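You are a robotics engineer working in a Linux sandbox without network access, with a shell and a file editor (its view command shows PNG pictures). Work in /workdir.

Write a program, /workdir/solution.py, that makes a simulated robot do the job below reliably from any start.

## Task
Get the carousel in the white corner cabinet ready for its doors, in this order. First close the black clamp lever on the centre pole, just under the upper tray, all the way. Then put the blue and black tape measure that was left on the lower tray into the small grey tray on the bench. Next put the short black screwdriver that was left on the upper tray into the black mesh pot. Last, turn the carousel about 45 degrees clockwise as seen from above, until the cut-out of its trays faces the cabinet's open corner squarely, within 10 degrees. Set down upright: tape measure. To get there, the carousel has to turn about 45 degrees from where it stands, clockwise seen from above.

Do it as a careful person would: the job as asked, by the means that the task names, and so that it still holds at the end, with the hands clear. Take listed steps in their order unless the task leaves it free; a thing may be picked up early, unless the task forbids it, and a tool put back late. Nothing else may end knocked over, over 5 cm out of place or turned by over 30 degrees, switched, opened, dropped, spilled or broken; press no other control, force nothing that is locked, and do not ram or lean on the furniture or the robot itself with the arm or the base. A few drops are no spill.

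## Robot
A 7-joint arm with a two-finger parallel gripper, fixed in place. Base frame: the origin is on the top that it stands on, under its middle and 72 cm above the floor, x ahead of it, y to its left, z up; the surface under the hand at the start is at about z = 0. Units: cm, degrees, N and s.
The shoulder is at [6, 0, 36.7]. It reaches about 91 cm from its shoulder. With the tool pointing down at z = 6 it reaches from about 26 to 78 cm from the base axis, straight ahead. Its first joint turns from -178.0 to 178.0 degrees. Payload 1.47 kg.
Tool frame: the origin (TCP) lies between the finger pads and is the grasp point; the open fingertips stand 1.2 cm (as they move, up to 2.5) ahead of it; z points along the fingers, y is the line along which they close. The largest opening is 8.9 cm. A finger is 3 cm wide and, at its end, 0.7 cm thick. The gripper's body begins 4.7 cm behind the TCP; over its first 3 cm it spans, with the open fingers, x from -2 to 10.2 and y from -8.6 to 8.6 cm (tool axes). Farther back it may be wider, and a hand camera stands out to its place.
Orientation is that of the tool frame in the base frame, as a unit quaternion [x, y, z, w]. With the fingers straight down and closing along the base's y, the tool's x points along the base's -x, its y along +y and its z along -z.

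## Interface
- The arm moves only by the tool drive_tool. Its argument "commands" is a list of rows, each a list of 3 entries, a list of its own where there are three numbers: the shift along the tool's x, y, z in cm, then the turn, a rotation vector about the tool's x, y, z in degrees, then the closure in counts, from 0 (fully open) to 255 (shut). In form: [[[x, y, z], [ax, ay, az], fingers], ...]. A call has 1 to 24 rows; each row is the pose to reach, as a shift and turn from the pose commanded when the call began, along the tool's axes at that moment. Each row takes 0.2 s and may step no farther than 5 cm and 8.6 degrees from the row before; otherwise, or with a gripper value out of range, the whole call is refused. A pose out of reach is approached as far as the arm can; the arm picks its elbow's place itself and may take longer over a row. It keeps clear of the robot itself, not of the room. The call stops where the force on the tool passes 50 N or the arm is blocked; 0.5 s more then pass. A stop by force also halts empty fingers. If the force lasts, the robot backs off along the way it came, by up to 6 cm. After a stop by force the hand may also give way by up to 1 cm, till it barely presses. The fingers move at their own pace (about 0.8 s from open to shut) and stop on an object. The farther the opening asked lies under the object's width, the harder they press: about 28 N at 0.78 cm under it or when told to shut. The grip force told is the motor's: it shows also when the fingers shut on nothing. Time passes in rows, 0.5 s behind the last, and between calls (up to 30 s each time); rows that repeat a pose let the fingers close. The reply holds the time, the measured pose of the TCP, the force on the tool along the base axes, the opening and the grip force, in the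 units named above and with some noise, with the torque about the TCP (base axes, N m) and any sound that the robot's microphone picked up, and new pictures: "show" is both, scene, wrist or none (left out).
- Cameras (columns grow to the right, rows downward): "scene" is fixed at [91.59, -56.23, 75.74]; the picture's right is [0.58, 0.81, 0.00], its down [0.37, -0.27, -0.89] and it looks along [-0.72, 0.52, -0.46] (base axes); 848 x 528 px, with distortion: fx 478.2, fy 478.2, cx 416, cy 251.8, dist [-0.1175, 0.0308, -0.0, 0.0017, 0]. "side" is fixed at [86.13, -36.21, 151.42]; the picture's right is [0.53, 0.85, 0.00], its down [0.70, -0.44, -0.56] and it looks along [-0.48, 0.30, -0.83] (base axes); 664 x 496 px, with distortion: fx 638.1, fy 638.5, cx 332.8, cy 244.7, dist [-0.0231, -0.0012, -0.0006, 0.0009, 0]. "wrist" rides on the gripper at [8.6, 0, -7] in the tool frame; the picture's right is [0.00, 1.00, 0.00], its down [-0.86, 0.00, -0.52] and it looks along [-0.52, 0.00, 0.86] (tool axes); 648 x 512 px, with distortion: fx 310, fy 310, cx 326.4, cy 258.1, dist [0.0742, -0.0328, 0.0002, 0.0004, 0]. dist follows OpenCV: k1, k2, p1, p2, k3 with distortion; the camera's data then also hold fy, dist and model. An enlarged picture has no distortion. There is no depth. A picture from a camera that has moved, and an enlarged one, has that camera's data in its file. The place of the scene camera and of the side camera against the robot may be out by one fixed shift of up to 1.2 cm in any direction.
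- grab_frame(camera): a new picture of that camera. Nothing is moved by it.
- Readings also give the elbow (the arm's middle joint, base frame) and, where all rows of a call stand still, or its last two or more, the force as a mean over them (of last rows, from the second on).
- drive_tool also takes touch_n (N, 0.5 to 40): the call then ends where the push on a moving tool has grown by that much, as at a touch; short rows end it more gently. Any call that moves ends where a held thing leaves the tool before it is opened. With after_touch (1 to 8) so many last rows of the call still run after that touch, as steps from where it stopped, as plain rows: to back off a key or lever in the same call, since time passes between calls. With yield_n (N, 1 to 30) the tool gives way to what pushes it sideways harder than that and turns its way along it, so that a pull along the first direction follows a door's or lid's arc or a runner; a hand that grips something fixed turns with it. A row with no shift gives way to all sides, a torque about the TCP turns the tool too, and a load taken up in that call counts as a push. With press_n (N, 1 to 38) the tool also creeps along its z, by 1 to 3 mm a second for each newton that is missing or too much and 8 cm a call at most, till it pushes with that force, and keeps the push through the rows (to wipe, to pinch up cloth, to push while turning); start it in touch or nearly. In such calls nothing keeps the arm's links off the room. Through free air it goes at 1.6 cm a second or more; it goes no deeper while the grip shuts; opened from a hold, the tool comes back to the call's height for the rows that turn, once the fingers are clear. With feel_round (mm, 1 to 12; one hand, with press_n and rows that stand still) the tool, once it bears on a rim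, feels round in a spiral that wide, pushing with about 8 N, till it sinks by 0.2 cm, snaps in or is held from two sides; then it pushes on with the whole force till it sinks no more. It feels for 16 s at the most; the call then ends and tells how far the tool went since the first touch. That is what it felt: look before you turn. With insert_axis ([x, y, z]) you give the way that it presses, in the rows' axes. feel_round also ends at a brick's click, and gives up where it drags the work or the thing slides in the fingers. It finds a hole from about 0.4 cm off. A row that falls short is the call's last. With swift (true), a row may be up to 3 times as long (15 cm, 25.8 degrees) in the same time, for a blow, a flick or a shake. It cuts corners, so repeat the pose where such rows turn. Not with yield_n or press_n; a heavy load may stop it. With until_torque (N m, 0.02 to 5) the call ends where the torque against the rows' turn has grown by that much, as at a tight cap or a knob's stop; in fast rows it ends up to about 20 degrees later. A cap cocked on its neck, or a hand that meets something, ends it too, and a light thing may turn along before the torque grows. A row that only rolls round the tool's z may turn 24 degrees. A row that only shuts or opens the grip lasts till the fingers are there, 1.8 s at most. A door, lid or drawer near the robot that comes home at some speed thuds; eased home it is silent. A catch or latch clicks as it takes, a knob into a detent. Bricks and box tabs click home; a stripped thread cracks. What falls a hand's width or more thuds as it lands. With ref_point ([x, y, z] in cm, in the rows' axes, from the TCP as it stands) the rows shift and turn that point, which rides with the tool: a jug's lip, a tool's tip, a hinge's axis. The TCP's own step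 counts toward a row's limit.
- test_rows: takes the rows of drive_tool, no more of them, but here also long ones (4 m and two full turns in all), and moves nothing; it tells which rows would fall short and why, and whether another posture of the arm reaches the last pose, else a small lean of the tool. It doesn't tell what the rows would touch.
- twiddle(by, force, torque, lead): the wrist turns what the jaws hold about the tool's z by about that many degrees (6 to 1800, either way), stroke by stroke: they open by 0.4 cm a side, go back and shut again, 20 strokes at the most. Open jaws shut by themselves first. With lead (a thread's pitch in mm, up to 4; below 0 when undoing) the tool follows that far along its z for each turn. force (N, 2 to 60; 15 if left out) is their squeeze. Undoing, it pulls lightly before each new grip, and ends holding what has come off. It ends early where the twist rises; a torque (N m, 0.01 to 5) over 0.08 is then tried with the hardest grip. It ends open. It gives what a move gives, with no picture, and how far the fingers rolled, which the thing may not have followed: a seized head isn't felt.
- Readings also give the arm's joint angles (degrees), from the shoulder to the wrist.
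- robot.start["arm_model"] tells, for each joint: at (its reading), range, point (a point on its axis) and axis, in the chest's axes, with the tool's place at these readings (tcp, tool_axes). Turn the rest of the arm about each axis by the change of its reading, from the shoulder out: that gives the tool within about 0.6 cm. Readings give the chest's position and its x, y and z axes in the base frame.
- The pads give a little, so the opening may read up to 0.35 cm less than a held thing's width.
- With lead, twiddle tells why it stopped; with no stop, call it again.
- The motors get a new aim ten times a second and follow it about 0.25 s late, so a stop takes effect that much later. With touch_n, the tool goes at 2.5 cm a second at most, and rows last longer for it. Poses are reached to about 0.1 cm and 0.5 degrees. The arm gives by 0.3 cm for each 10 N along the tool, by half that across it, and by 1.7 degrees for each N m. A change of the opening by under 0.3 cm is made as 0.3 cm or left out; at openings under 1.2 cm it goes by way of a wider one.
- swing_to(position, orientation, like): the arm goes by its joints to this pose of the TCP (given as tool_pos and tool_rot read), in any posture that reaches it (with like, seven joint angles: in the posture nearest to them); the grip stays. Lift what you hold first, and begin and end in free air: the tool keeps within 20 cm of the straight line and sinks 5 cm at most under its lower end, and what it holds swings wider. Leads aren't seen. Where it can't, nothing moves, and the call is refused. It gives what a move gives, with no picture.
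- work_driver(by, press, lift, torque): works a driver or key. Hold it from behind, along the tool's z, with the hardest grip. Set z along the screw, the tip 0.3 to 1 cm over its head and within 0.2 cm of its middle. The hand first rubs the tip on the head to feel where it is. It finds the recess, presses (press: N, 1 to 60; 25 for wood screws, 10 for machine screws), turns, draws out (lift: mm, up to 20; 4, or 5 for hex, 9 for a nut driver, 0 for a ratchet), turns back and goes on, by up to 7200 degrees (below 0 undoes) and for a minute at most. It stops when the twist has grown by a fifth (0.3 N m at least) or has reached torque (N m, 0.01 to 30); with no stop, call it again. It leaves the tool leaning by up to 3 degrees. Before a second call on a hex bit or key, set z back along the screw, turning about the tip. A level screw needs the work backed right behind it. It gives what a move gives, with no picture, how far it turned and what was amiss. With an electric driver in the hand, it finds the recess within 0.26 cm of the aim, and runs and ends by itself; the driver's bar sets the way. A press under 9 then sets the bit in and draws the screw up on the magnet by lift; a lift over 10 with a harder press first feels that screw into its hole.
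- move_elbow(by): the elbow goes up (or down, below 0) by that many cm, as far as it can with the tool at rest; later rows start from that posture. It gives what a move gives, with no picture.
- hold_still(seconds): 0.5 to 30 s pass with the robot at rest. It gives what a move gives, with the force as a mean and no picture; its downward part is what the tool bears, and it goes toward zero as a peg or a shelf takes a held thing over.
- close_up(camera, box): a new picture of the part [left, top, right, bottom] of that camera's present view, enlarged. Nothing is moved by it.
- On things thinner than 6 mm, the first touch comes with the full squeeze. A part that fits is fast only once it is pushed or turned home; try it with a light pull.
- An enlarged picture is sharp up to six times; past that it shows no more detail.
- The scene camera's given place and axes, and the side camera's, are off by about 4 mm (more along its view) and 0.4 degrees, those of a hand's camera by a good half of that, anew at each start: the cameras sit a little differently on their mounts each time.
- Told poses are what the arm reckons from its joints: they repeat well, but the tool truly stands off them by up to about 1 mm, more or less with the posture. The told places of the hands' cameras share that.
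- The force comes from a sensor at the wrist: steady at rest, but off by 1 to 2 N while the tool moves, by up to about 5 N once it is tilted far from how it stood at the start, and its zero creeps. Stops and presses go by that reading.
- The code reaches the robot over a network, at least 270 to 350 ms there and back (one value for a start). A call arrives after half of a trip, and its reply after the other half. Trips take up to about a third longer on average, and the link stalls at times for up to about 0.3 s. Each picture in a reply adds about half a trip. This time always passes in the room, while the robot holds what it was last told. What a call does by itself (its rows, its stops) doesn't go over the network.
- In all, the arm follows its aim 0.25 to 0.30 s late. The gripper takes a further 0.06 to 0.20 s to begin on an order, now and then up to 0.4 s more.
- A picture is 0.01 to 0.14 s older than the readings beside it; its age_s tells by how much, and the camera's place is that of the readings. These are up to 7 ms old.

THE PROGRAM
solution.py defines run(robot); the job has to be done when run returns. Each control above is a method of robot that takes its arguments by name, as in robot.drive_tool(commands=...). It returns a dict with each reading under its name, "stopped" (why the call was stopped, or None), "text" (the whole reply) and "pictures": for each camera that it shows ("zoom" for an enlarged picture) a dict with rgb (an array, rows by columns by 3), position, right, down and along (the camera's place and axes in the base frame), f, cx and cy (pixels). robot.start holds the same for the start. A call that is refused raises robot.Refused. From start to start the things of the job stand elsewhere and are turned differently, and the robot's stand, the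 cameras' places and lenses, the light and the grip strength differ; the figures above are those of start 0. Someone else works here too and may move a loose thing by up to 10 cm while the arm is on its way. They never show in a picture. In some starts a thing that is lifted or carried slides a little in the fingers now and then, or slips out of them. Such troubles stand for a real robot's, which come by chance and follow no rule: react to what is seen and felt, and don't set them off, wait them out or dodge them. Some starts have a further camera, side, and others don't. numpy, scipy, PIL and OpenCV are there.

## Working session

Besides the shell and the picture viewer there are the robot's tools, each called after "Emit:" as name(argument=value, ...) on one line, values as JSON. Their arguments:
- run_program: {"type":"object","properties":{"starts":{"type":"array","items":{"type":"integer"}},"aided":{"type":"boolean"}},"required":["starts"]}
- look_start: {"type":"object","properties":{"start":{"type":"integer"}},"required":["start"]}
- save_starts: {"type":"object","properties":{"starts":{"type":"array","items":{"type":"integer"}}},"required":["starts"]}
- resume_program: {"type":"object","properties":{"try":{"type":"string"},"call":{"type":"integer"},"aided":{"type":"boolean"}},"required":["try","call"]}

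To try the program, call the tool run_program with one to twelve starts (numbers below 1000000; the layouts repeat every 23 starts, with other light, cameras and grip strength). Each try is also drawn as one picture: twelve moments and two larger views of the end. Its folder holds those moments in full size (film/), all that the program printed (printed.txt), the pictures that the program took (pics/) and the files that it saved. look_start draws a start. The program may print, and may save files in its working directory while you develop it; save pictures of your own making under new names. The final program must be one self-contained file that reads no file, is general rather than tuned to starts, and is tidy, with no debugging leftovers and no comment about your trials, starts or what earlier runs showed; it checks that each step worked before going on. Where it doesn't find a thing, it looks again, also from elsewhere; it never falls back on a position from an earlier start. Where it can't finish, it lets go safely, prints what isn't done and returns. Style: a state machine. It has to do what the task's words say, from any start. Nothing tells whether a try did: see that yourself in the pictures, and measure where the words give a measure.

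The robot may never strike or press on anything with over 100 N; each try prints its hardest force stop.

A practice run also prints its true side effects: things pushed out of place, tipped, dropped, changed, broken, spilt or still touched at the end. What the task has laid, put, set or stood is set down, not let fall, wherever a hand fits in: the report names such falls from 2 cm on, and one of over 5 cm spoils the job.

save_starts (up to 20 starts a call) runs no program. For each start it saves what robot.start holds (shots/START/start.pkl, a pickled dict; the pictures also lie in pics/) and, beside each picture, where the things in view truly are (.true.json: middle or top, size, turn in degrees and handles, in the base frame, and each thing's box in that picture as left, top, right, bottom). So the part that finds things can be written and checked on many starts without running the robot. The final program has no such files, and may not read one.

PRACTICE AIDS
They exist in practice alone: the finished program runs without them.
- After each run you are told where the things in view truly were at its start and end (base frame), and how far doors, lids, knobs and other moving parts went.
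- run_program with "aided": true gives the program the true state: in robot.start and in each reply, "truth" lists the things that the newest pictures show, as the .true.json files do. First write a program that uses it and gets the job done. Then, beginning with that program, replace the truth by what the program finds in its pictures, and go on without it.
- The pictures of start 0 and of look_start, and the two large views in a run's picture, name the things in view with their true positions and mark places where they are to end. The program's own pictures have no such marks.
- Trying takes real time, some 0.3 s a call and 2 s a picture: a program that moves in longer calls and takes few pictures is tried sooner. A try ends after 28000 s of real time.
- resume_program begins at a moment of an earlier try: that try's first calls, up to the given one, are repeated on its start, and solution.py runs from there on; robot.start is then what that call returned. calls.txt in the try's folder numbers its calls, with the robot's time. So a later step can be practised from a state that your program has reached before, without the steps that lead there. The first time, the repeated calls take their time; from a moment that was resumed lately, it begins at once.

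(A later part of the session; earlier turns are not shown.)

```bash
cd /workdir; cat src/c_plan.py
```

```text
# ---------------------------------------------------------------- planning

class Room:
    """What the arm has to keep clear of. Things are named so that a step can leave some out."""

    def __init__(self):
        self.cabinet = None
        self.turn = 0.0
        self.lever_opening = LEVER_TRAVEL
        self.things = {}

    @property
    def carousel(self):
        return self.cabinet @ flat_frame(0, 0, self.turn)

    def over_bench(self, points):
        """How far points lie inside the bench's front edge."""
        return BENCH_EDGE - to_local(self.cabinet, points) @ heading(-45)

    def has_surface(self, level, points):
        """Whether there is something to rest on at this level, above or below the points."""
        if level in (LOWER_TRAY, UPPER_TRAY):
            return outside_rail(to_local(self.carousel, points)) < 0
        if level == STAND_TOP:
            return box_distance(points * [1, 1, 0], STAND_LOW, STAND_HIGH) <= 0
        along = to_local(self.cabinet, points * [1, 1, 0]) @ rot(Z, -45)
        if level == DOOR_TOP:
            return box_distance(along, *BENCH_CLUTTER[0]) <= 0
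        return box_distance(along, *BENCH) <= 0

    def level_under(self, point):
        """Height of the surface at or under a point; that of the bench where there is none."""
        return next((level for level in LEVELS if level < point[2] + 0.5 and self.has_surface(level, point)), 0.0)

    def distance(self, points, without=()):
        c = to_local(self.cabinet, points)
        mirrored = np.stack([c[..., 0], np.abs(c[..., 1]), c[..., 2]], -1) @ rot(Z, -45)
        bench = c @ rot(Z, -45)
        parts = [
            c[..., 2],
            box_distance(points, STAND_LOW, STAND_HIGH),
            post_distance(points, *MAST, 3.0, 0, 92),
            post_distance(points, MAST[0] + 4, MAST[1] - 1, 8.0, 76, 92),
            box_distance(mirrored, (PANEL_BACK, PANEL_INNER, 0), (PANEL_FRONT, PANEL_OUTER, PANEL_TOP)),
            box_distance(mirrored, (PANEL_BACK, -3, 82), (PANEL_FRONT, PANEL_OUTER, PANEL_TOP)),
            box_distance(mirrored, (PANEL_BACK, -3, 0), (PANEL_FRONT, PANEL_OUTER, 2.5)),
            post_distance(c, 0, 0, 27, 77.5, PANEL_TOP),
            post_distance(c, 0, 0, 3.2, 70, PANEL_TOP)]
        parts += [box_distance(bench, low, high) for low, high in BENCH_CLUTTER]
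        if "hub" not in without:
            parts += [post_distance(c, 0, 0, POLE_RADIUS + 0.1, 0, PANEL_TOP),
                      post_distance(c, 0, 0, 3.6, 29, 39), post_distance(c, 0, 0, 6.0, 32, 39),
                      post_distance(c, 0, 0, 8.6, 34, 39)]
        t = to_local(self.carousel, points)
        out, z = outside_rail(t), t[..., 2]
        for level in (LOWER_TRAY, UPPER_TRAY):
            parts += [beyond(out - TRAY_LIP, np.maximum(level - TRAY_DEPTH - z, z - level)),
                      beyond(np.abs(out), np.maximum(level - z, z - level - RAIL_HEIGHT)) - 0.35]
        if "lever" not in without:
            spine = lever_points(LEVER_SPINE, self.lever_opening)
            parts += [rod_distance(t, a, b, 1.0) for a, b in zip(spine, spine[1:])]
        parts += [SOLIDS[name](to_local(pose, points)) for name, pose in self.things.items() if name not in without]
        return np.minimum.reduce(parts)


class Arm:
    """Kinematics, from the robot's own arm model. All methods take stacks of postures."""

    def __init__(self, start):
        model = start["arm_model"]
        points, axes = np.array(model["point"], float), unit(model["axis"])
        tcp, tool = np.array(model["tcp"], float), np.array(model["tool_axes"], float).T
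        for i in range(7):
            back = rot(axes[i], -model["at"][i])
            points[i + 1:] = (points[i + 1:] - points[i]) @ back.T + points[i]
            axes[i + 1:] = axes[i + 1:] @ back.T
            tcp, tool = back @ (tcp - points[i]) + points[i], back @ tool
        chest = np.array(start["chest position"], float)
        self.points, self.axes = points + chest, axes
        self.tool = frame(tcp + chest, Rotation.from_matrix(tool).as_matrix())
        self.low, self.high = np.array(model["range"], float).T + [[4], [-4]]

    def links(self, q):
        q = np.atleast_2d(q)
        joints = np.tile(np.eye(4), (7, len(q), 1, 1))
        for i in range(7):
            turn = rot(self.axes[i], q[:, i])
            joints[i, :, :3, :3], joints[i, :, :3, 3] = turn, self.points[i] - turn @ self.points[i]
            if i:
                joints[i] = joints[i - 1] @ joints[i]
        return joints

    def pose(self, q):
        return self.links(q)[6] @ self.tool

    def elbow_rise(self, links):
        """How far the elbow stands above the mean height of shoulder and wrist."""
        shoulder, elbow, wrist = (links[i, :, 2, :3] @ self.points[i] + links[i, :, 2, 3] for i in (0, 3, 6))
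        return elbow - (shoulder + wrist) / 2

    def jacobian(self, links):
        """For each joint, the tool's shift and (weighted) turn per radian."""
        tcp = (links[6] @ self.tool)[:, None, :3, 3]
        axes = np.einsum("knij,kj->nki", links[..., :3, :3], self.axes)
        at = np.einsum("knij,kj->nki", links[..., :3, :3], self.points) + links[..., :3, 3].transpose(1, 0, 2)
        return np.concatenate([np.cross(axes, tcp - at), 25 * axes], 2)

    def self_motion(self, q):
        """The way in which the joints can move while the tool stands still."""
        return np.linalg.svd(self.jacobian(self.links(q)))[0][:, :, 6]

    def reach(self, poses, seeds, rounds=40):
        """Postures near the seeds that reach the poses, and which of them do."""
        q = np.array(np.atleast_2d(seeds), float)
        poses = np.broadcast_to(poses, (len(q), 4, 4))
        left = np.arange(len(q))
        for _ in range(rounds):
            links = self.links(q[left])
            tool, goal, jacobian = links[6] @ self.tool, poses[left], self.jacobian(links)
            spin = Rotation.from_matrix(goal[:, :3, :3] @ tool[:, :3, :3].transpose(0, 2, 1)).as_rotvec()
            error = np.hstack([goal[:, :3, 3] - tool[:, :3, 3], 25 * spin])
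            size = np.linalg.norm(error, axis=1)
            normal = jacobian.transpose(0, 2, 1) @ jacobian + (0.5 + size)[:, None, None] * np.eye(6)
            step = np.degrees(jacobian @ np.linalg.solve(normal, error[..., None]))[..., 0]
            step *= np.minimum(1, 30 / (np.abs(step).max(1, keepdims=True) + 1e-9))
            q[left] = np.clip(q[left] + step, self.low, self.high)
            left = left[size > 0.03]
            if not len(left):
                break
        reached = np.ones(len(q), bool)
        reached[left] = False
        return q, reached


class Planner:
    """Finds postures and joint paths that keep the arm, the hand and its load in free air."""

    ARM_MARGIN, BODY_MARGIN, ELBOW_RISE = 1.5, 0.5, 3.5
    JOINT_WEIGHT = np.array([1.2, 1.2, 1.0, 1.0, 0.6, 0.6, 0.3])

    def __init__(self, arm, room):
        self.arm, self.room = arm, room
        self.random = np.random.default_rng(0)
        self.link = LINK_BALLS[:, 0].astype(int)
        z = LINK_BALLS[:, 3]
        self.folding = np.nonzero((self.link[:, None] <= 1) & (z[None] > 78) & (z[None] - z[:, None] > 33))

    def hand_balls(self, opening, load):
        body = BODY_BALLS + [0, 0, 0, self.BODY_MARGIN]
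        return np.vstack([body, finger_balls(opening)] + ([] if load is None else [load]))

    def hand_gaps(self, poses, opening, load=None, without=()):
        balls, poses = self.hand_balls(opening, load), np.asarray(poses)
        points = balls[:, :3] @ poses[..., :3, :3].swapaxes(-1, -2) + poses[..., None, :3, 3]
        return self.room.distance(points, without) - balls[:, 3]

    def arm_gaps(self, links, opening, load=None):
        """Room left round the links, and between the robot's own parts."""
        own = links[self.link]
        points = (np.einsum("knij,kj->kni", own[..., :3, :3], LINK_BALLS[:, 1:4]) + own[..., :3, 3]).swapaxes(0, 1)
        radius, moving, inner = LINK_BALLS[:, 4], self.link > 0, self.link <= 3
        gaps = [self.room.distance(points[:, moving]) - radius[moving] - self.ARM_MARGIN]
        i, j = self.folding
        gaps.append(np.linalg.norm(points[:, i] - points[:, j], axis=-1) - radius[i] - radius[j] - 1.0)
        tool = links[6] @ self.arm.tool
        balls = self.hand_balls(opening, load)
        balls = balls[(balls[:, 3] > 0.7) & (balls[:, 2] > -12)]
        local = (points[:, inner] - tool[:, None, :3, 3]) @ tool[:, :3, :3]
        square = (local ** 2).sum(-1)[..., None] + (balls[:, :3] ** 2).sum(-1) - 2 * local @ balls[:, :3].T
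        gaps.append((np.sqrt(np.maximum(square, 0)) - balls[:, 3]).min(-1) - radius[inner] - 1.5)
        return np.hstack(gaps)

    def elbow_gap(self, links):
        """A swing only ends with the elbow up."""
        return 2 * (self.arm.elbow_rise(links) - self.ELBOW_RISE)

    def gaps(self, q, opening, load=None):
        """All the gaps of a posture on the move: above whatever lies about, and a load over the bench."""
        links = self.arm.links(q)
        tool, balls = links[6] @ self.arm.tool, self.hand_balls(opening, load)
        lowest = (tool[:, 2, :3] @ balls[:, :3].T + tool[:, 2, 3:] - balls[:, 3]).min(1, keepdims=True)
        gaps = [self.arm_gaps(links, opening, load), self.hand_gaps(tool, opening, load), lowest - CLUTTER_TOP,
                self.elbow_gap(links)[:, None]]
        if load is not None:
            gaps.append(self.room.over_bench(tool[:, None, :3, 3]) - 2)
        return np.hstack(gaps)

    def hand_clearance(self, poses, opening, load=None, without=()):
        return self.hand_gaps(poses, opening, load, without).min(-1)

    def arm_clearance(self, q, opening, load=None):
        return self.arm_gaps(self.arm.links(q), opening, load).min(1)

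    def effort(self, a, b):
        return np.linalg.norm((a - b) * self.JOINT_WEIGHT, axis=-1)

    def follow(self, q, courses, opening, load=None):
        """Drive postures along their courses as the arm would: first and last postures, and the least clearance."""
        passed, least = [], np.full(len(q), np.inf)
        for poses in np.swapaxes(courses, 0, 1):
            after, reached = self.arm.reach(poses, q, 10)
            limits = np.minimum(after - self.arm.low, self.arm.high - after).min(1) / 2 - 0.5
            least = np.minimum.reduce([least, self.arm_clearance(after, opening, load), limits])
            least[~reached | (np.abs(after - q).max(1) > 30)] = -99
            passed.append(q := after)
        return passed[0], passed[-1], np.minimum(least, self.elbow_gap(self.arm.links(passed[0])))

    def ease(self, q, courses, opening, load):
        """Like follow, but where room is short the elbow is first moved to a better place."""
        first, last, room = self.follow(q, courses, opening, load)
        for step in (24, 24, 12, 6, 3):
            tight = np.nonzero((room < 2) & (room > -step / 2))[0]
            tight = tight[np.argsort(-room[tight])[:100]]
            if len(tight):
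                move = step * self.arm.self_motion(first[tight])
                for seeds in (first[tight] + move, first[tight] - move):
                    tried = self.follow(seeds, courses[tight], opening, load)
                    better = tried[2] > room[tight]
                    for best, new in zip((first, last, room), tried):
                        best[tight[better]] = new[better]
        return first, last, room

    def ranked(self, courses, merits, near, opening, load=None):
        """Ways to drive the courses (rows of tool poses), best first: course index, first and last posture."""
        courses, merits, ways = np.asarray(courses), np.asarray(merits), []
        order = np.argsort(-merits)
        for batch in np.split(order, range(32, len(order), 32))[:12] if len(order) else []:
            index = np.repeat(batch, max(24, 500 // len(batch)))
            q, good = self.postures(courses[index, 0], near)
            if good.any():
                first, last, room = self.ease(q[good], courses[index[good]], opening, load)
                worth = merits[index[good]] + 1.5 * np.minimum(room, 2) - self.effort(first, near) / 50
                ways += [way[1:] for way in zip(room, worth, index[good], first, last) if way[0] > 0]
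            if len({way[1] for way in ways}) >= 8:
                break
        distinct = []
        for _, i, first, last in sorted(ways, key=lambda way: -way[0]):
            if len(distinct) < 12 and all(i != j or self.effort(first, q) > 40 for j, q, _ in distinct):
                distinct.append((i, first, last))
        return distinct

    def within_reach(self, poses, near, opening):
        """For each pose, whether the arm can stand there in free air."""
        q, good = self.postures(np.repeat(poses, 6, axis=0), near)
        good[good] = (self.arm_clearance(q[good], opening) > 0.5) & (self.elbow_gap(self.arm.links(q[good])) > 0)
        return good.reshape(-1, 6).any(1)

    def postures(self, poses, near):
        """A posture for each pose, from a random start or from one near a given posture, and which of them are sound."""
        wrist = poses[:, :3, 3] - 24 * poses[:, :3, 2] - self.arm.points[0]
        seeds = self.random.uniform([-80, -30, -110, 30, -170, -80, -170], [70, 100, 120, 160, 170, 150, 170],
                                    (len(poses), 7))
        seeds[:, 0] += bearing(wrist.T)
        seeds[::6] = near + self.random.normal(0, 1, seeds[::6].shape) * self.random.uniform(0, 25, (len(seeds[::6]), 1))
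        q, good = self.arm.reach(poses, np.clip(seeds, self.arm.low, self.arm.high))
        return q, good & (np.abs(q[:, 0]) < 150) & (np.abs(q[:, 2]) < 150) & (q[:, 1] > -60) & (q[:, 3] > 22)


class PathSearch:
    """Looks for joint waypoints from a posture to any of some goals: first a free way, then a roomy one."""

    LEAST, COMFORT, SPACING = 0.5, 3.0, 3.5

    def __init__(self, planner, start, goals, opening, load):
        self.effort, self.random, self.arm = planner.effort, planner.random, planner.arm
        self.weight = planner.JOINT_WEIGHT
        self.gaps = lambda q: planner.gaps(q, opening, load)
        self.ends = np.array([start, *goals], float)
        self.spare = self.gaps(self.ends).min(1) - 0.1

    def slack(self, q, margin):
        """Clearance beyond a margin that tapers towards tight ends."""
        needed = np.minimum(margin, (self.spare + 0.04 * self.effort(q[:, None], self.ends)).min(1))
        return self.gaps(q).min(1) - needed

    def line(self, a, b):
        return np.linspace(a, b, int(self.effort(a, b) / 1.2) + 3)[1:]

    def is_free(self, a, b, margin):
        line = self.line(a, b)
        return self.slack(line[::4], margin).min() >= 0 and self.slack(line, margin).min() >= 0

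    def find(self, rounds):
        for goal in self.ends[1:5]:
            if self.is_free(self.ends[0], goal, self.COMFORT - 0.5):
                return [self.ends[0], goal]
        way = self.connect(rounds)
        if way is None:
            return None
        way = self.straighten(way, np.full(len(way), self.LEAST))
        band = self.relax(way)
        if band is None:
            return way
        return self.straighten(band, np.minimum(0.8 * self.gaps(band).min(1), self.COMFORT - 0.6))

    def crawl(self, q, target, steps):
        """Go towards a target, sliding along what is in the way. Returns the postures passed."""
        passed = []
        for _ in range(steps):
            line = self.line(q, target)[:40]
            free = np.append(self.slack(line, self.LEAST) >= 0, False).argmin()
            if free > 2 or free == len(line):
                q = line[free - 1]
            else:
                towards = unit((target - q) * self.weight)
                moves = 3.0 * unit(towards + self.random.normal(0, 0.8, (30, 7))) / self.weight
                tries = np.clip(q + moves, self.arm.low, self.arm.high)
                slack = self.slack(np.vstack([tries, (q + tries) / 2]), self.LEAST).reshape(2, -1).min(0)
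                gain = self.effort(q, target) - self.effort(tries, target)
                gain = np.where(slack >= 0, gain + 2 * np.minimum(slack, 0.8), -9)
                if gain.max() < 0.8:
                    break
                q = tries[gain.argmax()]
            passed.append(q)
            if self.effort(q, target) < 1e-6:
                break
        return passed

    def connect(self, rounds):
        """Grow random trees from the start and from the goals until they meet."""
        nodes = [[self.ends[0]], list(self.ends[1:])]
        parents = [[None] * len(roots) for roots in nodes]

        def grow(side, target, steps):
            i = int(np.argmin(self.effort(np.array(nodes[side]), target)))
            for q in self.crawl(nodes[side][i], target, steps):
                nodes[side].append(q)
                parents[side].append(i)
                i = len(nodes[side]) - 1
            return i

        def branch(side, i):
            while i is not None:
                yield nodes[side][i]
                i = parents[side][i]

        for k in range(rounds):
            side, tips = k % 2, [0, 0]
            middle = self.ends[0] + self.random.uniform() * (self.random.choice(self.ends[1:]) - self.ends[0])
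            target = middle + self.random.normal(0, self.random.uniform(0, 20 + k), 7)
            tips[side] = grow(side, np.clip(target, self.arm.low, self.arm.high), 10)
            tips[1 - side] = grow(1 - side, nodes[side][tips[side]], 25)
            if self.effort(nodes[0][tips[0]], nodes[1][tips[1]]) < 1e-6:
                return list(branch(0, tips[0]))[::-1] + list(branch(1, tips[1]))[1:]
        return None

    def straighten(self, way, margins):
        """Leave out the waypoints that are not needed to keep the margins."""
        short, i = [way[0]], 0
        while i < len(way) - 1:
            for j in range(len(way) - 1, i, -1):
                line = self.line(way[i], way[j])
                needed = np.interp(np.linspace(i, j, len(line) + 1)[1:], np.arange(len(way)), margins)
                if j == i + 1 or all(self.slack(line[::n], needed[::n]).min() >= 0 for n in (6, 1)):
                    break
            short.append(way[j])
            i = j
        return short

    def relax(self, way):
        """Treat the way as an elastic band that obstacles push away; returns its roomiest free state."""
        probes = np.vstack([np.zeros(7), 0.3 * np.diag(1 / self.weight)])
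        band, best, least_cost = np.array(way), None, np.inf
        for _ in range(45):
            along = np.append(0, np.cumsum(self.effort(band[1:], band[:-1])))
            even = np.linspace(0, along[-1], int(along[-1] / self.SPACING) + 3)
            band = np.column_stack([np.interp(even, along, joint) for joint in band.T])
            room = self.gaps(band).min(1)
            cost = len(band) + (np.maximum(self.COMFORT - room, 0) ** 2).sum()
            if cost < least_cost and self.slack((band[1:] + band[:-1]) / 2, self.LEAST - 0.2).min() >= 0:
                best, least_cost = band.copy(), cost
            tension = np.clip(0.2 * room[1:-1, None] - 0.1, 0.02, 0.5)
            band[1:-1] += tension * (band[2:] + band[:-2] - 2 * band[1:-1])
            tight = 1 + np.nonzero(room[1:-1] < self.COMFORT)[0]
            if len(tight):
                gaps = self.gaps((band[tight, None] + probes).reshape(-1, 7)).reshape(len(tight), 8, -1)
                soft = -0.3 * np.log(np.exp(-gaps / 0.3).sum(-1))
                slope = (soft[:, 1:] - soft[:, :1]) / 0.3
                tangent = unit((band[tight + 1] - band[tight - 1]) * self.weight)
                slope -= tangent * (slope * tangent).sum(1, keepdims=True)
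                push = np.clip(0.15 * (self.COMFORT - room[tight, None]), 0, 0.3)
                step = slope * push / ((slope ** 2).sum(1, keepdims=True) + 0.05) / self.weight
                band[tight] = np.clip(band[tight] + step, self.arm.low, self.arm.high)
        return best
```

```bash
cd /workdir; cat src/e_motion.py src/f_work.py
```

```text
# ---------------------------------------------------------------- moving

class Setback(Exception):
    """A step did not work out; the state machine decides what follows."""


class Slipped(Setback):
    """The held thing has left the fingers."""


class Hand:
    """Moves the robot and keeps its latest readings."""

    def __init__(self, robot, planner):
        self.robot, self.planner, self.arm = robot, planner, planner.arm
        self.counts, self.load = 0, None
        self.note(robot.start)
        self.camera = np.linalg.inv(self.pose) @ View(robot.start["pictures"]["wrist"]).pose

    def note(self, reply):
        self.reply = reply
        self.q = np.array(reply["joint angles"], float)
        self.pose = frame(reply["tool_pos"], Rotation.from_quat(reply["tool_rot"]).as_matrix())
        self.opening = reply["grip_width"]
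        if self.load is not None and self.opening < 0.1:
            self.load = None
            raise Slipped("the held thing left the fingers")
        return reply["stopped"]

    def command(self, control, **arguments):
        """Give the robot an order that moves it. Returns why it was stopped, or None."""
        try:
            return self.note(getattr(self.robot, control)(**arguments))
        except self.robot.Refused as refusal:
            raise Setback(f"{control} was refused: {refusal}") from refusal

    def balls(self):
        """Balls round the fingers and what they hold, in the base frame."""
        balls = np.vstack([finger_balls(self.opening)] + ([] if self.load is None else [self.load]))
        return np.column_stack([to_base(self.pose, balls[:, :3]), balls[:, 3] + 0.35])

    def weigh(self):
        self.command("hold_still", seconds=0.6)
        return -self.reply["contact_force"][2]

    def set_opening(self, opening):
        self.counts = int(np.clip(round(255 * (1 - opening / FULL_OPENING)), 0, 255))
        self.command("drive_tool", commands=[[[0, 0, 0], [0, 0, 0], self.counts]])

    def drive(self, poses, step=1.5, **options):
        """Drive the tool straight from pose to pose. Returns why it was stopped, or None."""
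        rows = [p for a, b in zip([self.pose, *poses], poses) for p in between(a, b, step, 4 * step)]
        for i in range(0, len(rows), 23):
            commands = [[*(v.tolist() for v in offset(self.pose, p)), self.counts] for p in rows[i:i + 23]]
            stopped = self.command("drive_tool", commands=commands + commands[-1:], **options)
            if stopped:
                return stopped
        return None

    def short_of(self, pose):
        return np.linalg.norm(self.pose[:3, 3] - pose[:3, 3])

    def swing(self, way):
        """Go along joint waypoints. Returns False if the arm strayed from them."""
        for a, b in zip(way, way[1:]):
            for q in self.legs(a, b):
                pose = self.arm.pose(q)[0]
                stopped = self.command("swing_to", position=pose[:3, 3].tolist(), like=q.tolist(),
                                       orientation=Rotation.from_matrix(pose[:3, :3]).as_quat().tolist())
                if stopped:
                    self.weigh()
                    raise Setback(f"a swing was stopped: {stopped}")
                if self.planner.effort(self.q, q) > 14:
                    return False
        return True

    def legs(self, a, b):
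        """Split a joint move into legs that keep the tool near the straight line, and are safe with another elbow."""
        poses, effort = self.arm.pose(np.linspace(a, b, 7)), self.planner.effort(a, b)
        tcp = poses[:, :3, 3]
        if effort < 70 and np.linalg.norm(tcp - np.linspace(tcp[0], tcp[-1], 7), axis=1).max() < 4:
            kept = self.arm.reach(poses[-1], a)[0][0]
            others = np.linspace(a, self.arm.reach(poses[-1], [kept, 2 * b - kept])[0], 9)[2:].reshape(-1, 7)
            arm_room = self.planner.arm_clearance(others, self.opening, self.load).min()
            hand_room = self.planner.hand_clearance(self.arm.pose(others), self.opening, self.load).min()
            if self.planner.effort(kept, b) < 6 or min(arm_room + 0.7, hand_room) > 0:
                return [b]
        return self.legs(a, (a + b) / 2) + self.legs((a + b) / 2, b)

    def go(self, postures):
        """Move to one of the postures by a free path; returns its index."""
        for _ in range(4):
            way = PathSearch(self.planner, self.q, postures, self.opening, self.load).find(120)
            if way is None:
                break
            if self.swing(way):
                return int(np.argmin(self.planner.effort(np.array(postures), way[-1])))
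        raise Setback("no free path was found")

    def aim_camera(self, eyes, target):
        """Point the wrist camera at the target from one of the places, the earlier the better.

        If it can be, the target is set high in the picture, clear of the fingers. An empty hand opens there.
        """
        cameras = [tool_frame(eye, target - eye, np.cross(target - eye, X + 0.3 * Y + 0.1 * Z)) for eye in eyes]
        choices = grid(range(len(eyes)), range(0, 360, 30), (-16, 0) if self.load is None else (-16,))
        poses = np.array([cameras[i] @ frame(0 * Z, rot(Z, roll) @ rot(X, tilt)) @ np.linalg.inv(self.camera)
                          for i, roll, tilt in choices]).reshape(-1, 4, 4)
        opening = FULL_OPENING if self.load is None else self.opening
        room = self.planner.hand_clearance(poses, opening, self.load)
        good = np.nonzero(room > 1.5)[0]
        merits = np.minimum(room[good], 3) - choices[good] @ [0.15, 0, 0.1]
        ways = self.planner.ranked(poses[good, None], merits, self.q, opening, self.load)
        if not ways:
            raise Setback("no posture reaches the place to look from")
        self.go([first for _, first, _ in ways[:6]])
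        if self.load is None and self.counts:
            self.set_opening(FULL_OPENING)

    def drive_to_any(self, poses):
        """Drive straight to the first of the poses for which there is room."""
        for pose in poses:
            course = np.array([self.pose, *between(self.pose, pose, 3, 10)])
            arm_room = self.planner.follow(self.q[None], course[None], self.opening, self.load)[2][0]
            if arm_room > -0.3 and self.planner.hand_clearance(course[1:], self.opening, self.load).min() > 1:
                self.drive([pose], step=2)
                return


# ---------------------------------------------------------------- grasps and places
# A grasp is the tool's pose in the frame of the thing that it holds.
# It may begin twisted, come in flat from its standoff, and open by its gap beyond the width.

Grasp = namedtuple("Grasp", "tool width merit twist flat standoff gap", defaults=(0, False, 8, 3.0))
RECEPTACLE = {"tape": "bin", "driver": "pot"}
RELEASE_GAP = {"tape": 1.4, "driver": 0.6}
HOVER = {"tape": 9.0, "driver": 11.5}
LEAST_ROOM = {"tape": 0.2, "driver": 0.45}


def tape_grasps(up):
    """Grasps across the tape measure's width, which also turn it into line, or across its length or height."""
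    kinds = ((Y, 3.2, 2.0, (0.6, 1.7), (0, -11, 11, -22, 22, -33, 33)), (X, 7.0, 0.0, (-0.2, 0.7), (0,)),
             (Z, 6.7, 0.0, (-0.2, 0.7), (0,)))
    for closing, width, merit, heights, twists in (kind for kind in kinds if abs(kind[0] @ up) < 0.5):
        for angle, height, sign, twist, flat in itertools.product(span(75, 7.5), heights, (1, -1), twists, (False, True)):
            along = rot(closing, angle) @ -up
            worth = merit - 0.3 * height - 0.1 * abs(twist) - 0.1 * flat + 2 * min(-along[2], 0.65)
            yield Grasp(tool_frame(height * up - 0.9 * along, along, sign * closing), width, worth, twist, flat)


def driver_grasp(lean, side, x=-4.05, merit=0.0):
    """A grasp on the lying screwdriver's handle with the fingers' corners just off the ground.

    With a positive lean the hand is behind the handle and points towards the tip.
    """
    along = rot(Y, -lean) @ -Z
    sin, cos = np.abs(along[[0, 2]])
    tool = tool_frame([x, 0, 2.5 * cos + 1.5 * sin + 0.45], along, side * Y)
    return Grasp(np.linalg.inv(DRIVER_REST) @ tool, HANDLE_WIDTH, merit)


def butt_grasps():
    """Grasps at the handle's end, so that the screwdriver can go deep into the pot with its tip first."""
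    for lean, side in itertools.product(range(0, 50, 8), (1, -1)):
        yield driver_grasp(lean, side, merit=-abs(lean - 28) / 25)


def shifting_grasps():
    """Grasps that only serve to lay the screwdriver better: on the handle, on the shank, or on the handle's two ends."""
    for lean, side, standoff in itertools.product(range(-45, 46, 15), (1, -1), (8, 5)):
        merit = standoff / 3 - abs(lean) / 40
        handle = driver_grasp(lean, side, -2.8 - 0.8 * np.sin(np.radians(lean)), merit)._replace(standoff=standoff)
        yield from (handle._replace(twist=twist, merit=merit - abs(twist) / 12) for twist in (0, -14, 14, -28, 28))
        yield handle._replace(gap=1.3, merit=merit - 1)
        if abs(lean) <= 15:
            shank = driver_grasp(lean, side, 2.6 - 2.5 * np.sin(np.radians(lean)), merit - 2)
            yield from (shank._replace(width=0.6, standoff=standoff, gap=gap) for gap in (2.4, 1.3))
        along = rot(X, lean) @ rot(Y, -6.6) @ -Z
        ends = tool_frame(0.45 * X - 2.7 * along, along, side * X) @ frame(-2.5 * side * Y)
        yield from (Grasp(ends, 4.95, merit - 3, 0, False, standoff, gap) for gap in (2.0, 1.0))


def tape_staging(axes, height, merit):
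    return frame(height * Z, axes), tool_frame([-0.6, 0, height + 1.4], rot(Y, -48) @ -Z, -Y), merit


# How a thing is laid so that a hand that comes along x can take it straight to its receptacle: its pose, the tool's, a merit.
STAGINGS = {"driver": [(DRIVER_REST, DRIVER_REST @ driver_grasp(32, -1).tool, 0.0)],
            "tape": [tape_staging(np.eye(3), TAPE_HALF_HEIGHT, 1.0)]
            + [tape_staging(rot(Z, -a) @ rot(X, a), TAPE_HALF_WIDTH, 0.0) for a in (90, -90)]}


def pick_course(pose, grasp):
    """Tool poses from where the hand takes its last look, through the grasp, to where the thing is lifted."""
    tool = pose @ grasp.tool
    pads = tool[:3, 3] + 0.9 * tool[:3, 2]
    tool = frame(pads) @ flat_frame(0, 0, grasp.twist) @ shifted(tool, -pads)
    back = -tool[:3, 2] * [1, 1, 0.3 if grasp.flat else 1]
    lift = max(2.0, CLUTTER_TOP + 5.5 - tool[2, 3])
    return ([shifted(tool, share * grasp.standoff * back) for share in (1, 0.6, 0.3, 0)]
            + [shifted(tool, share * lift * Z) for share in (0.5, 1)])


def place_course(goal, height):
    height = max(height, 2.0, CLUTTER_TOP + 5.5 - goal[2, 3])
    return [shifted(goal, share * height * Z) for share in (1, 0.75, 0.5, 0.25, 0)]


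def tape_places(bin_pose):
    """Upright poses of the tape measure in the grey tray, each with its merit."""
    for yaw, x, y in itertools.product(range(0, 360, 15), (-1.5, 0, 1.5), (-2.5, 0, 2.5)):
        yield bin_pose @ flat_frame(x, y, yaw, BIN_FLOOR + TAPE_HALF_HEIGHT), -0.1 * np.hypot(x, y)


def driver_places(pot_pose):
    """Poses of the screwdriver in the pot, its tip just over the floor, each with its merit."""
    for yaw, lean, out, up in itertools.product(range(0, 360, 30), range(-20, 21, 10), span(1.2, 0.4), (1.0, 1.5, 2.0, 2.6)):
        axes = rot(Y, 90 + lean)
        butt = [out, 0, POT_FLOOR + up + (DRIVER_TIP + 3.3) * np.cos(np.radians(lean))]
        yield pot_pose @ flat_frame(0, 0, yaw) @ frame(butt + 3.3 * axes[:, 0], axes), -1.5 * up


def carried(name, grasp):
    """The balls that cover a held thing, in the tool frame."""
    balls = LOAD_BALLS[name]
    return np.column_stack([to_local(grasp, balls[:, :3]), balls[:, 3]])


def lever_course(carousel, side, pitch):
    """Tool poses that sweep the lever shut with the edge of the closed fingers."""
    outward = carousel[:3, :3] @ heading(LEVER_BEARING)
    along = -rot(Z, side) @ outward * np.cos(np.radians(pitch)) - Z * np.sin(np.radians(pitch))
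    closing = np.cross(along, rot(Z, side - 90) @ outward)
    contact = [lever_points([12.9, 27.85], opening) for opening in (92, 80, 68, 56, 44, 32, 20, 12, 5)]
    return [tool_frame(p + 1.5 * outward + 0.8 * Z, along, closing) for p in to_base(carousel, contact)]


def turning_course(cabinet, first, last, radius, flip, lean):
    """Tool poses that come down astride the upper tray's rail and take it round."""
    along = rot(Y, lean) @ -Z
    astride = flat_frame(0, 0, -45) @ tool_frame([radius, RAIL_EDGE, UPPER_TRAY + RAIL_HEIGHT + 0.6], along, flip * Y)
    poses = [cabinet @ flat_frame(0, 0, turn) @ astride for turn in np.linspace(first, last, 10)]
    return [shifted(poses[0], 6 * Z), shifted(poses[0], 3 * Z), *poses, shifted(poses[-1], 3 * Z),
            shifted(poses[-1], 6 * Z)]


class Strategist:
    """Chooses grasps and places that the arm can reach with room to spare."""

    def __init__(self, planner):
        self.planner, self.room = planner, planner.room

    @staticmethod
    def gape(grasp):
        return min(grasp.width + grasp.gap + abs(grasp.twist) / 12, FULL_OPENING)

    def picks(self, name, grasps, near):
        """Ways to pick the thing up, best first: the grasp, the first and the last posture."""
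        pose = self.room.things[name]
        courses = np.array([pick_course(pose, g) for g in grasps])
        gapes, room = np.array([self.gape(g) for g in grasps]), np.zeros(len(grasps))
        for gape, width in {(self.gape(g), g.width) for g in grasps}:
            some = (gapes == gape) & np.array([g.width == width for g in grasps])
            room[some] = np.minimum(self.planner.hand_clearance(courses[some, :4], gape).min(1),
                                    self.planner.hand_clearance(courses[some, 3], width, None, [name]))
        good = np.nonzero(room > 0.15)[0]
        merits = [grasps[i].merit + 2 * min(room[i], 0.8) for i in good]
        return [(grasps[good[i]], first, last)
                for i, first, last in self.planner.ranked(courses[good], merits, near, FULL_OPENING)]

    def places(self, name, goals, grasp, near, staged):
        """Ways to set the held thing down at one of the goals, best first: tool pose and first posture."""
        load, width = carried(name, grasp.tool), grasp.width
        tools = np.array([goal @ grasp.tool for goal, _ in goals])
        ways_in = [self.planner.hand_clearance(frame(up * Z) @ tools, width, load, [name]) for up in (1.0, 4.0)]
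        room = np.minimum.reduce([self.planner.hand_clearance(tools, width + RELEASE_GAP[name], None, [name]), *ways_in])
        good = np.nonzero(room > (0.1 if staged else LEAST_ROOM[name]))[0]
        merits = [goals[i][1] + 6 * min(room[i], 1.0 if name == "tape" else 0.7) for i in good]
        courses = [place_course(tools[i], 0 if staged else HOVER[name]) for i in good]
        return [(tools[good[i]], first) for i, first, _ in self.planner.ranked(courses, merits, near, width, load)]

    def stages(self, name, point, near):
        """Places round a point, or by the receptacle, from which the thing can be picked up in the usual way."""
        room, stages, tools = self.room, [], []
        for middle in (point, room.things[RECEPTACLE[name]][:3, 3]):
            level = room.level_under(middle)
            turns = span(40, 10) if level in (LOWER_TRAY, UPPER_TRAY) else span(180, 30)[1:]
            for spot in grid(span(16, 4), span(16, 4), [0]) + [*middle[:2], level]:
                around = spot + arc(7, 0, 330, 12)
                if room.has_surface(level, around).all() and all(room.level_under(p) == level for p in around):
                    for turn, (rest, usual, merit) in itertools.product(turns, STAGINGS[name]):
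                        ground = frame(spot, rot(Z, 190 + turn) @ room.cabinet[:3, :3])
                        far = np.linalg.norm((spot - point)[:2])
                        stages.append((ground @ rest, merit - 0.05 * far - 0.02 * min(abs(turn), 40)))
                        tools.append(ground @ usual)
        if not stages:
            return []
        good = np.nonzero(self.planner.hand_clearance(tools, FULL_OPENING, None, [name]) > 0.3)[0]
        return [stages[i] for i in good[self.planner.within_reach(np.array(tools)[good], near, FULL_OPENING)]]

    def transfer(self, name, near):
        """A grasp, a posture to begin it from, and the stages to choose from if the thing first has to be laid better."""
        pose = self.room.things[name]
        rough = list(tape_grasps(pose[2, :3]) if name == "tape" else shifting_grasps())
        direct = [g for g in rough if g.tool[2, 2] < -0.25] if name == "tape" else list(butt_grasps())
        for grasps, staged in ((direct, False), (rough, True)):
            goals = self.stages(name, pose[:3, 3], near) if staged else self.goals(name)
            for grasp, first, last in self.picks(name, grasps, near) if goals else []:
                ways = self.places(name, goals, grasp, last, staged)
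                if ways and self.connected(name, grasp, last, [q for _, q in ways]):
                    return grasp, first, goals if staged else None
        raise Setback(f"no way was found to move the {name}")

    def goals(self, name):
        return list((tape_places if name == "tape" else driver_places)(self.room.things[RECEPTACLE[name]]))

    def connected(self, name, grasp, start, goals):
        pose = self.room.things.pop(name)
        search = PathSearch(self.planner, start, goals, grasp.width, carried(name, grasp.tool))
        found = search.connect(40) is not None
        self.room.things[name] = pose
        return found
```

```bash
cd /workdir; cat src/g_eyes.py src/h_job.py
```

```text
# ---------------------------------------------------------------- looking

def alike(a, b):
    shift, spin = offset(a, b)
    return np.linalg.norm(shift) < 1.5 and np.linalg.norm(spin) < 12


# A place to look from and a point to look at, in the cabinet frame, and the surface that is seen there.
Outlook = namedtuple("Outlook", "eye target level")
OUTLOOKS = [Outlook(np.array(eye), np.array([*target, level + 2]), level) for eye, target, level in (
    ((42, 0, 72), (18, -4), UPPER_TRAY), ((44, -10, 64), (16, -12), UPPER_TRAY), ((40, 12, 60), (4, -14), UPPER_TRAY),
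    ((50, 4, 33), (22, -6), LOWER_TRAY), ((52, 12, 27), (16, -10), LOWER_TRAY), ((46, -10, 32), (10, -8), LOWER_TRAY),
    ((93, 8, 48), (94, 2), 0.0), ((100, 26, 45), (112, 26), 0.0), ((56, 8, 45), (56, 0), 0.0),
    ((70, 36, 45), (66, 44), 0.0), ((92, -14, 45), (78, -22), 0.0))]


class Eyes:
    """Takes pictures and keeps the room up to date with what they show."""

    SURE = {"tape": 0.55, "driver": 0.66, "pot": 0.42, "bin": 0.68}
    HOME = {"tape": LOWER_TRAY, "driver": UPPER_TRAY, "pot": 0.0, "bin": 0.0}

    def __init__(self, hand):
        self.hand, self.robot, self.room = hand, hand.robot, hand.planner.room
        self.ribs, self.standpoint, self.seen, self.turn_seen = RibFit(), (None, None), [], False

    def view(self, picture):
        view = View(picture, self.ribs.mount)
        view.hide(self.hand.balls())
        return view

    def look(self):
        return self.view(self.robot.grab_frame(camera="wrist")["pictures"]["wrist"])

    def zoom(self, view, point, radius):
        """An enlarged picture of a ball round a point; the view itself if that is out of it."""
        if not view.shows(point):
            return view
        size = np.array(view.gray.shape[::-1])
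        half = np.clip(view.f * radius / view.depth(point) / size[1], 1 / 12, 0.5) * size
        middle = np.clip(view.project(point), half, size - half)
        box = [int(v) for v in (*(middle - half), *(middle + half))]
        return self.view(self.robot.close_up(camera="wrist", box=box)["pictures"]["zoom"])

    def look_from(self, outlook):
        """A picture from an outlook. One of a tray also tells where the pole is and how the carousel stands."""
        if self.standpoint[0] is not outlook or self.standpoint[1] is not self.hand.reply:
            eyes = outlook.eye + np.array([(0, 0, 0), (2, 4, 0), (0, -4, -2), (-2, 4, -1), (5, 0, -3)])
            self.hand.aim_camera(*(to_base(self.room.cabinet, p) for p in (eyes, outlook.target)))
            self.standpoint = outlook, self.hand.reply
        view = self.look()
        self.seen = [*self.seen[-5:], view]
        self.turn_seen = outlook.level > 0 and self.study_tray(view, outlook.level)
        return view

    def look_at(self, target, rises=(85, 65, 45, 30), far=35):
        """A picture of a point, from as steep above it as the way is free, and not from where the camera is now."""
        eyes = np.array([target + far * rot(Z, around) @ rot(Y, -rise) @ X for rise in rises for around in range(0, 360, 30)])
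        free = self.room.distance(np.linspace(eyes, target, 20)[:-4], list(SOLIDS)).min(0) > 1.2
        new = unit(eyes - target) @ unit((self.hand.pose @ self.hand.camera)[:3, 3] - target) < 0.96
        self.hand.aim_camera(eyes[free & new], target)
        return self.look()

    def glance(self, place):
        """A picture from an outlook or of a point; None if the camera cannot get there."""
        try:
            return self.look_from(place) if isinstance(place, Outlook) else self.look_at(place)
        except Slipped:
            raise
        except Setback:
            return None

    def study_tray(self, view, level):
        """Fit the carousel to the ribs of a tray. Returns whether its turn could be measured."""
        room = self.room
        carousel = shifted(room.carousel, rib_shift(view, room.carousel, level) if len(self.ribs.sightings) < 2 else 0)
        pole = self.ribs.add(view, carousel, level)
        if pole is None:
            return False
        room.cabinet = frame(pole, room.cabinet[:3, :3])
        turn = rib_turn(view, room.cabinet, level, room.turn)
        room.turn = room.turn if turn is None else turn
        return turn is not None

    def locate_cabinet(self):
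        """Place the cabinet roughly by its edges in all cameras, and then closely by the upper tray's ribs."""
        wrist = self.look()
        fixed = [View(self.robot.grab_frame(camera=camera)["pictures"][camera])
                 for camera in self.robot.start["pictures"] if camera != "wrist"]
        self.ribs = RibFit()
        self.room.cabinet, self.room.turn = guess_cabinet([wrist, *fixed]), TURN_TO_MAKE
        self.study_tray(wrist, UPPER_TRAY)
        self.measure_turn()
        self.look_from(OUTLOOKS[1])
        self.square_up()

    def square_up(self):
        """Turn the cabinet about its pole until its edges lie on those in the hand's latest pictures."""
        for view in self.seen:
            view.pose = view.told @ self.ribs.mount
        x, y, yaw = *self.room.cabinet[:2, 3], bearing(self.room.cabinet[:3, 0])
        turns = span(2.5, 0.1)
        fit = edge_support([EdgeMap(view, 1) for view in self.seen], np.array([(x, y, yaw + t) for t in turns]), 1.0)
        best = turns[fit.argmax()]
        self.room.cabinet, self.room.turn = flat_frame(x, y, yaw + best), self.room.turn - best

    def measure_turn(self):
        for outlook in OUTLOOKS[:6]:
            self.look_from(outlook)
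            if self.turn_seen:
                return self.room.turn
        raise Setback("the carousel's cut-out was not seen")

    def measure_lever(self):
        for outlook in OUTLOOKS[3:6]:
            view = self.look_from(outlook)
            middle = to_base(self.room.carousel, lever_points(LEVER_SPINE[2], LEVER_TRAVEL / 2))
            opening = lever_opening(self.zoom(view, middle, 9), self.room.carousel)
            if opening is not None:
                self.room.lever_opening = opening
                return opening
        raise Setback("the lever was not seen")

    def sightings(self, name, view, levels, near, within):
        """Search a picture for a thing and check the best places in enlarged ones: poses, and by how much they are sure."""
        for rough in Finder(name, view).search(self.room, levels, near, within)[:2]:
            middle = rough[:3, 3] + 4.5 * Z * (name == "pot")
            finder = Finder(name, self.zoom(view, middle, LOOKS[name].size + 1))
            fits = finder.search(self.room, [self.room.level_under(rough[:3, 3])], rough[:3, 3], 3)
            pose = max(map(finder.refine, [rough, *fits[:2]]), key=finder.score)
            yield pose, finder.score(pose) - self.SURE[name]

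    def spot(self, name, view, levels, near, within):
        """The thing's pose if a picture shows it for sure, else None."""
        for pose, surety in self.sightings(name, view, levels, near, within):
            if surety > 0:
                self.room.things[name] = pose
                return pose
        return None

    def places_to_look(self, name):
        """Where the thing was last, or where the task says it is, and then more places."""
        last, home = self.room.things.get(name), self.HOME[name]
        places = [outlook for outlook in OUTLOOKS if outlook.level == home]
        if last is None:
            return places
        at = to_local(self.room.cabinet, last[:3, 3])
        others = sorted(OUTLOOKS, key=lambda outlook: np.linalg.norm(outlook.target - at))
        if self.room.level_under(last[:3, 3]) == home and np.linalg.norm(places[0].target - at) < 22:
            return [places[0], last[:3, 3], *places[1:], *(outlook for outlook in others if outlook.level < home)]
        return [last[:3, 3], *(outlook for outlook in others if outlook.level <= max(home, at[2]))]

    def find(self, name):
        """Look for a thing. What is doubtful, or not where it belongs, gets a second look from another side."""
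        home, dismissed = self.HOME[name], []
        levels = [level for level in LEVELS if level <= home + 1] if name in self.room.things else [home]
        for view in filter(None, map(self.glance, self.places_to_look(name))):
            doubtful = []
            for pose, surety in self.sightings(name, view, levels, view.eye + 30 * view.pose[:3, 2], 55):
                if surety > 0.05 and self.room.level_under(pose[:3, 3]) == home:
                    self.room.things[name] = pose
                    return pose
                if surety > -0.15 and all(np.linalg.norm(pose[:3, 3] - p) > 4 for p in dismissed + doubtful):
                    doubtful.append(pose[:3, 3])
            for point in doubtful:
                view = self.glance(point)
                if view is not None and self.spot(name, view, levels, point, 10) is not None:
                    return self.room.things[name]
            dismissed += doubtful
        raise Setback(f"the {name} was not found")

    def confirm(self, name):
        """Look at a thing from where the hand is. Returns its pose, or None if it is not seen near its last place."""
        view, last = self.look(), self.room.things[name]
        finder = Finder(name, view)
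        pose = finder.refine(last, (0.5, 0.3, 0.15))
        if alike(pose, last) and finder.score(pose) > self.SURE[name] - 0.05:
            self.room.things[name] = pose
            return pose
        return self.spot(name, view, [self.room.level_under(last[:3, 3])], last[:3, 3], 14)

    def peek(self, name):
        """Confirm a thing that the held one may hide, moving the hand a little to see it."""
        here, last = self.hand.pose, self.room.things[name]
        moves = grid((0, 5, 10), range(0, 360, 45), span(36, 12), span(30, 15))
        poses = np.array([shifted(here @ frame(0 * Z, rot(Y, nod) @ rot(X, tilt)), far * (heading(around) + 0.3 * Z))
                          for far, around, nod, tilt in moves])
        sight = Finder(name, self.look()).shares_in_sight(here @ np.linalg.inv(poses) @ last)
        steep = unit((poses @ self.hand.camera)[:, :3, 3] - last[:3, 3])[:, 2]
        worth = np.minimum(sight, 0.95) + 0.5 * steep - np.abs(moves) @ [0.005, 0, 0.002, 0.002]
        self.hand.drive_to_any(poses[np.argsort(-worth)[:60]])
        return self.confirm(name)

    def tape_is_in_bin(self):
        """Whether the tape measure stands upright in the grey tray."""
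        for rises in ((70,), (55,), (85,)):
            middle = self.room.things["bin"][:3, 3]
            view = self.look_at(middle + 3 * Z, rises, 28)
            bin_pose = self.spot("bin", view, [0.0], middle, 14)
            pose = None if bin_pose is None else self.spot("tape", view, [0.0], bin_pose[:3, 3], 16)
            if pose is not None:
                return pose[2, 2] > 0.9 and (np.abs(to_local(bin_pose, pose[:3, 3])[:2]) < BIN_HALF - 1).all()
        return False

    def driver_is_in_pot(self):
        """Whether the screwdriver shows through the mesh of the standing pot."""
        for rises in ((50,), (35,)):
            view = self.look_at(self.room.things["pot"][:3, 3] + 4 * Z, rises, 30)
            pot = self.spot("pot", view, [0.0], self.room.things["pot"][:3, 3], 14)
            if pot is not None:
                poses = pot @ leaning_drivers()
                scores = Finder("handle", self.zoom(view, pot[:3, 3] + 5 * Z, 9)).scores(poses, 0.5)
                print("  in pot", scores.max())
                if scores.max() > 0.3:
                    self.room.things["driver"] = poses[scores.argmax()]
                    return True
        return False


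# ---------------------------------------------------------------- the job

class Job:
    """The state machine. Each state is a method that returns the next state, and is tried again after a setback."""

    TRIES = 8
    WORDS = {"lever": "closing the clamp lever", "tape": "putting the tape measure into the grey tray",
             "driver": "putting the screwdriver into the pot", "turn": "turning the carousel square"}

    def __init__(self, robot):
        self.room = Room()
        self.planner = Planner(Arm(robot.start), self.room)
        self.hand = Hand(robot, self.planner)
        self.eyes = Eyes(self.hand)
        self.strategist = Strategist(self.planner)
        self.to_do, self.visits = list(self.WORDS), Counter()
        self.grasp, self.stages, self.doubted = None, None, None

    @property
    def step(self):
        return self.to_do[0]

    def run(self):
        state = self.survey
        try:
            while state and self.visits[state.__name__] < self.TRIES:
                self.visits[state.__name__] += 1
                print(f"{self.step}: {state.__name__}")
                try:
                    state = state()
                except Setback as setback:
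                    print("  setback:", setback)
                    state = self.recover if isinstance(setback, Slipped) else state
        finally:
            if self.to_do:
                self.give_up()
            else:
                print("The job is done.")

    def finish_step(self):
        self.to_do.pop(0)
        self.visits.clear()
        return {"tape": self.pick, "driver": self.pick, "turn": self.check_turn}[self.step] if self.to_do else None

    def survey(self):
        self.eyes.locate_cabinet()
        return self.find_things

    def find_things(self):
        for name in ("driver", "pot", "bin", "tape"):
            if name not in self.room.things:
                self.eyes.find(name)
        self.eyes.square_up()
        return self.check_lever

    def check_lever(self):
        return self.finish_step() if self.eyes.measure_lever() < 9 else self.close_lever

    def close_lever(self):
        hand = self.hand
        hand.set_opening(0)
        courses = np.array([lever_course(self.room.carousel, side, pitch)
                            for side in (100, 95, 90, 85, 80, 70, 65, 60, 55) for pitch in range(-24, 5, 4)])
        room = np.minimum(self.planner.hand_clearance(courses[:, 0], 0),
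                          self.planner.hand_clearance(courses, 0, None, ["lever", "hub"]).min(1))
        good = np.nonzero(room > 0.5)[0]
        ways = self.planner.ranked(courses[good], np.minimum(room[good], 1.5), hand.q, 0)
        if not ways:
            raise Setback("the lever is out of reach")
        course = courses[good[ways[hand.go([first for _, first, _ in ways[:2]])][0]]]
        inward = unit((self.room.cabinet[:3, 3] - course[-1, :3, 3]) * [1, 1, 0])
        firmness = min(self.visits["close_lever"] - 1, 3)
        hand.drive([*course[1:], shifted(course[-1], 0.5 * firmness * inward)], step=0.5, touch_n=8 + 7 * firmness)
        self.room.lever_opening = 0.0
        hand.drive([shifted(course[-1], -4 * inward)])
        return self.check_lever

    def pick(self):
        name, hand = self.step, self.hand
        planned = self.eyes.find(name)
        grasp, first, self.stages = self.strategist.transfer(name, hand.q)
        hand.set_opening(self.strategist.gape(grasp))
        hand.go([first])
        pose = self.confirmed(name, planned, self.eyes.confirm(name))
        course = pick_course(pose, grasp)
        stopped = hand.drive(course[:4], touch_n=7)
        if stopped and hand.short_of(course[3]) > 0.8:
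            hand.drive(course[:1])
            raise Setback("the hand met something on its way in")
        hand.set_opening(0)
        if abs(hand.opening - grasp.width) > min(0.7, 0.8 * grasp.width):
            hand.set_opening(self.strategist.gape(grasp))
            hand.drive(course[:1])
            raise Setback(f"the fingers did not close on the {name} as expected")
        self.grasp, hand.load = grasp, carried(name, grasp.tool)
        del self.room.things[name]
        hand.drive(course[-1:], step=0.8)
        return self.place

    def confirmed(self, name, planned, seen):
        """The pose to work with after a last look. One that shows nothing is overruled by a second finding."""
        if seen is None and self.doubted is not None and alike(self.doubted, planned):
            return planned
        self.doubted = planned if seen is None else None
        if seen is None or not alike(seen, planned):
            raise Setback(f"the {name} is not where it was")
        return seen

    def place(self):
        name, hand, receptacle = self.step, self.hand, RECEPTACLE[self.step]
        if self.stages:
            self.set_down(self.carry(self.stages, True))
            return self.pick
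        planned = self.room.things[receptacle] if self.doubted is None else self.eyes.find(receptacle)
        goal = self.carry(self.strategist.goals(name), False)
        hover = hand.pose
        pose = self.confirmed(receptacle, planned, self.eyes.peek(receptacle))
        hand.drive([hover])
        self.set_down(pose @ np.linalg.inv(planned) @ goal)
        return self.check_placed

    def carry(self, goals, staged):
        """Take the held thing to a place above one of the goals. Returns the tool pose that sets it down."""
        ways = self.strategist.places(self.step, goals, self.grasp, self.hand.q, staged)
        if not ways:
            raise Setback(f"no way was found to set the {self.step} down")
        return ways[self.hand.go([first for _, first in ways])][0]

    def set_down(self, goal):
        """Lower the held thing until it touches, or hangs as deep in the pot as the fingers allow, and let go."""
        name, hand = self.step, self.hand
        above = frame([*goal[:2, 3], hand.pose[2, 3]], goal[:3, :3])
        hangs = name == "driver" and not self.stages
        hand.drive([above])
        if not hand.drive([shifted(goal, 1.5 * Z)], step=0.5, touch_n=3.5):
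            hand.drive([shifted(goal, -1.0 * Z * (not hangs))], step=0.15, touch_n=2.5)
        if hand.pose[2, 3] - goal[2, 3] > 2.2 and self.visits["place"] < self.TRIES - 3:
            hand.drive([above])
            raise Setback(f"the {name} met something on its way down")
        held, hand.load = hand.opening, None
        self.room.things[name] = hand.pose @ np.linalg.inv(self.grasp.tool)
        hand.set_opening(max(held, self.grasp.width) + RELEASE_GAP[name])
        if hangs:
            self.leave_pot(held)
        hand.drive([backed_off(hand.pose, 1.0 * (name == "tape")), above], step=1.0)

    def leave_pot(self, held):
        """Draw the fingers out, narrowing them if the pot's weight comes along."""
        hand = self.hand
        down = hand.pose
        for narrower in (0.2, 0.8, 1.5):
            rest = hand.weigh()
            hand.drive([shifted(down, 1.5 * Z)], step=0.3)
            extra = hand.weigh() - rest
            print("  extra weight", extra)
            if extra < 0.7:
                return
            hand.drive([down], step=0.3, touch_n=3)
            hand.set_opening(held - narrower)

    def recover(self):
        """After a slip: the thing has come down somewhere near the place under the hand."""
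        tcp = self.hand.pose[:3, 3]
        self.room.things[self.step] = frame([*tcp[:2], self.room.level_under(tcp) + 2])
        near = np.linalg.norm((self.room.things[RECEPTACLE[self.step]][:3, 3] - tcp)[:2]) < 12
        return self.check_placed if near else self.pick

    def check_placed(self):
        placed = self.eyes.tape_is_in_bin() if self.step == "tape" else self.eyes.driver_is_in_pot()
        return self.finish_step() if placed else self.pick

    def check_turn(self):
        return self.finish_step() if abs(self.eyes.measure_turn()) < 4 else self.turn_carousel

    def turn_carousel(self):
        hand, turn = self.hand, self.room.turn
        courses = np.array([turning_course(self.room.cabinet, turn, -0.7 * np.sign(turn), radius, flip, lean)
                            for radius in (29, 26, 32, 23) for flip in (1, -1) for lean in (0, 15, 30)])
        hand.set_opening(4.0)
        room = self.planner.hand_clearance(courses[:, [0, -1]], 4.0).min(1)
        good = np.nonzero(room > 1)[0]
        ways = self.planner.ranked(courses[good], -0.2 * (good // 6 + good % 3), hand.q, 4.0)
        if not ways:
            raise Setback("the carousel's rail is out of reach")
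        course = courses[good[ways[hand.go([first for _, first, _ in ways[:5]])][0]]]
        if hand.drive(course[1:3], touch_n=6):
            hand.drive(course[:1])
            return self.check_turn
        hand.set_opening(1.3)
        if not hand.drive(course[3:-4], step=0.6, touch_n=25):
            hand.drive(course[-4:-2], step=0.2, touch_n=15)
        self.room.turn = 0.0
        hand.set_opening(4.0)
        hand.drive([shifted(hand.pose, 7 * Z)])
        return self.check_turn

    def give_up(self):
        """Set down what is held, if need be straight under the hand, and tell what is left."""
        hand = self.hand
        try:
            if hand.load is not None:
                self.stages = self.strategist.stages(self.step, hand.pose[:3, 3], hand.q)
                self.set_down(self.carry(self.stages, True))
        except Setback:
            if hand.load is not None:
                hand.load, above = None, hand.pose
                hand.drive([shifted(above, -above[2, 3] * Z)], step=0.5, touch_n=4)
                hand.set_opening(hand.opening + 1.5)
                hand.drive([above])
        print("Not done:", "; ".join(self.WORDS[step] for step in self.to_do))


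def run(robot):
    Job(robot).run()
```

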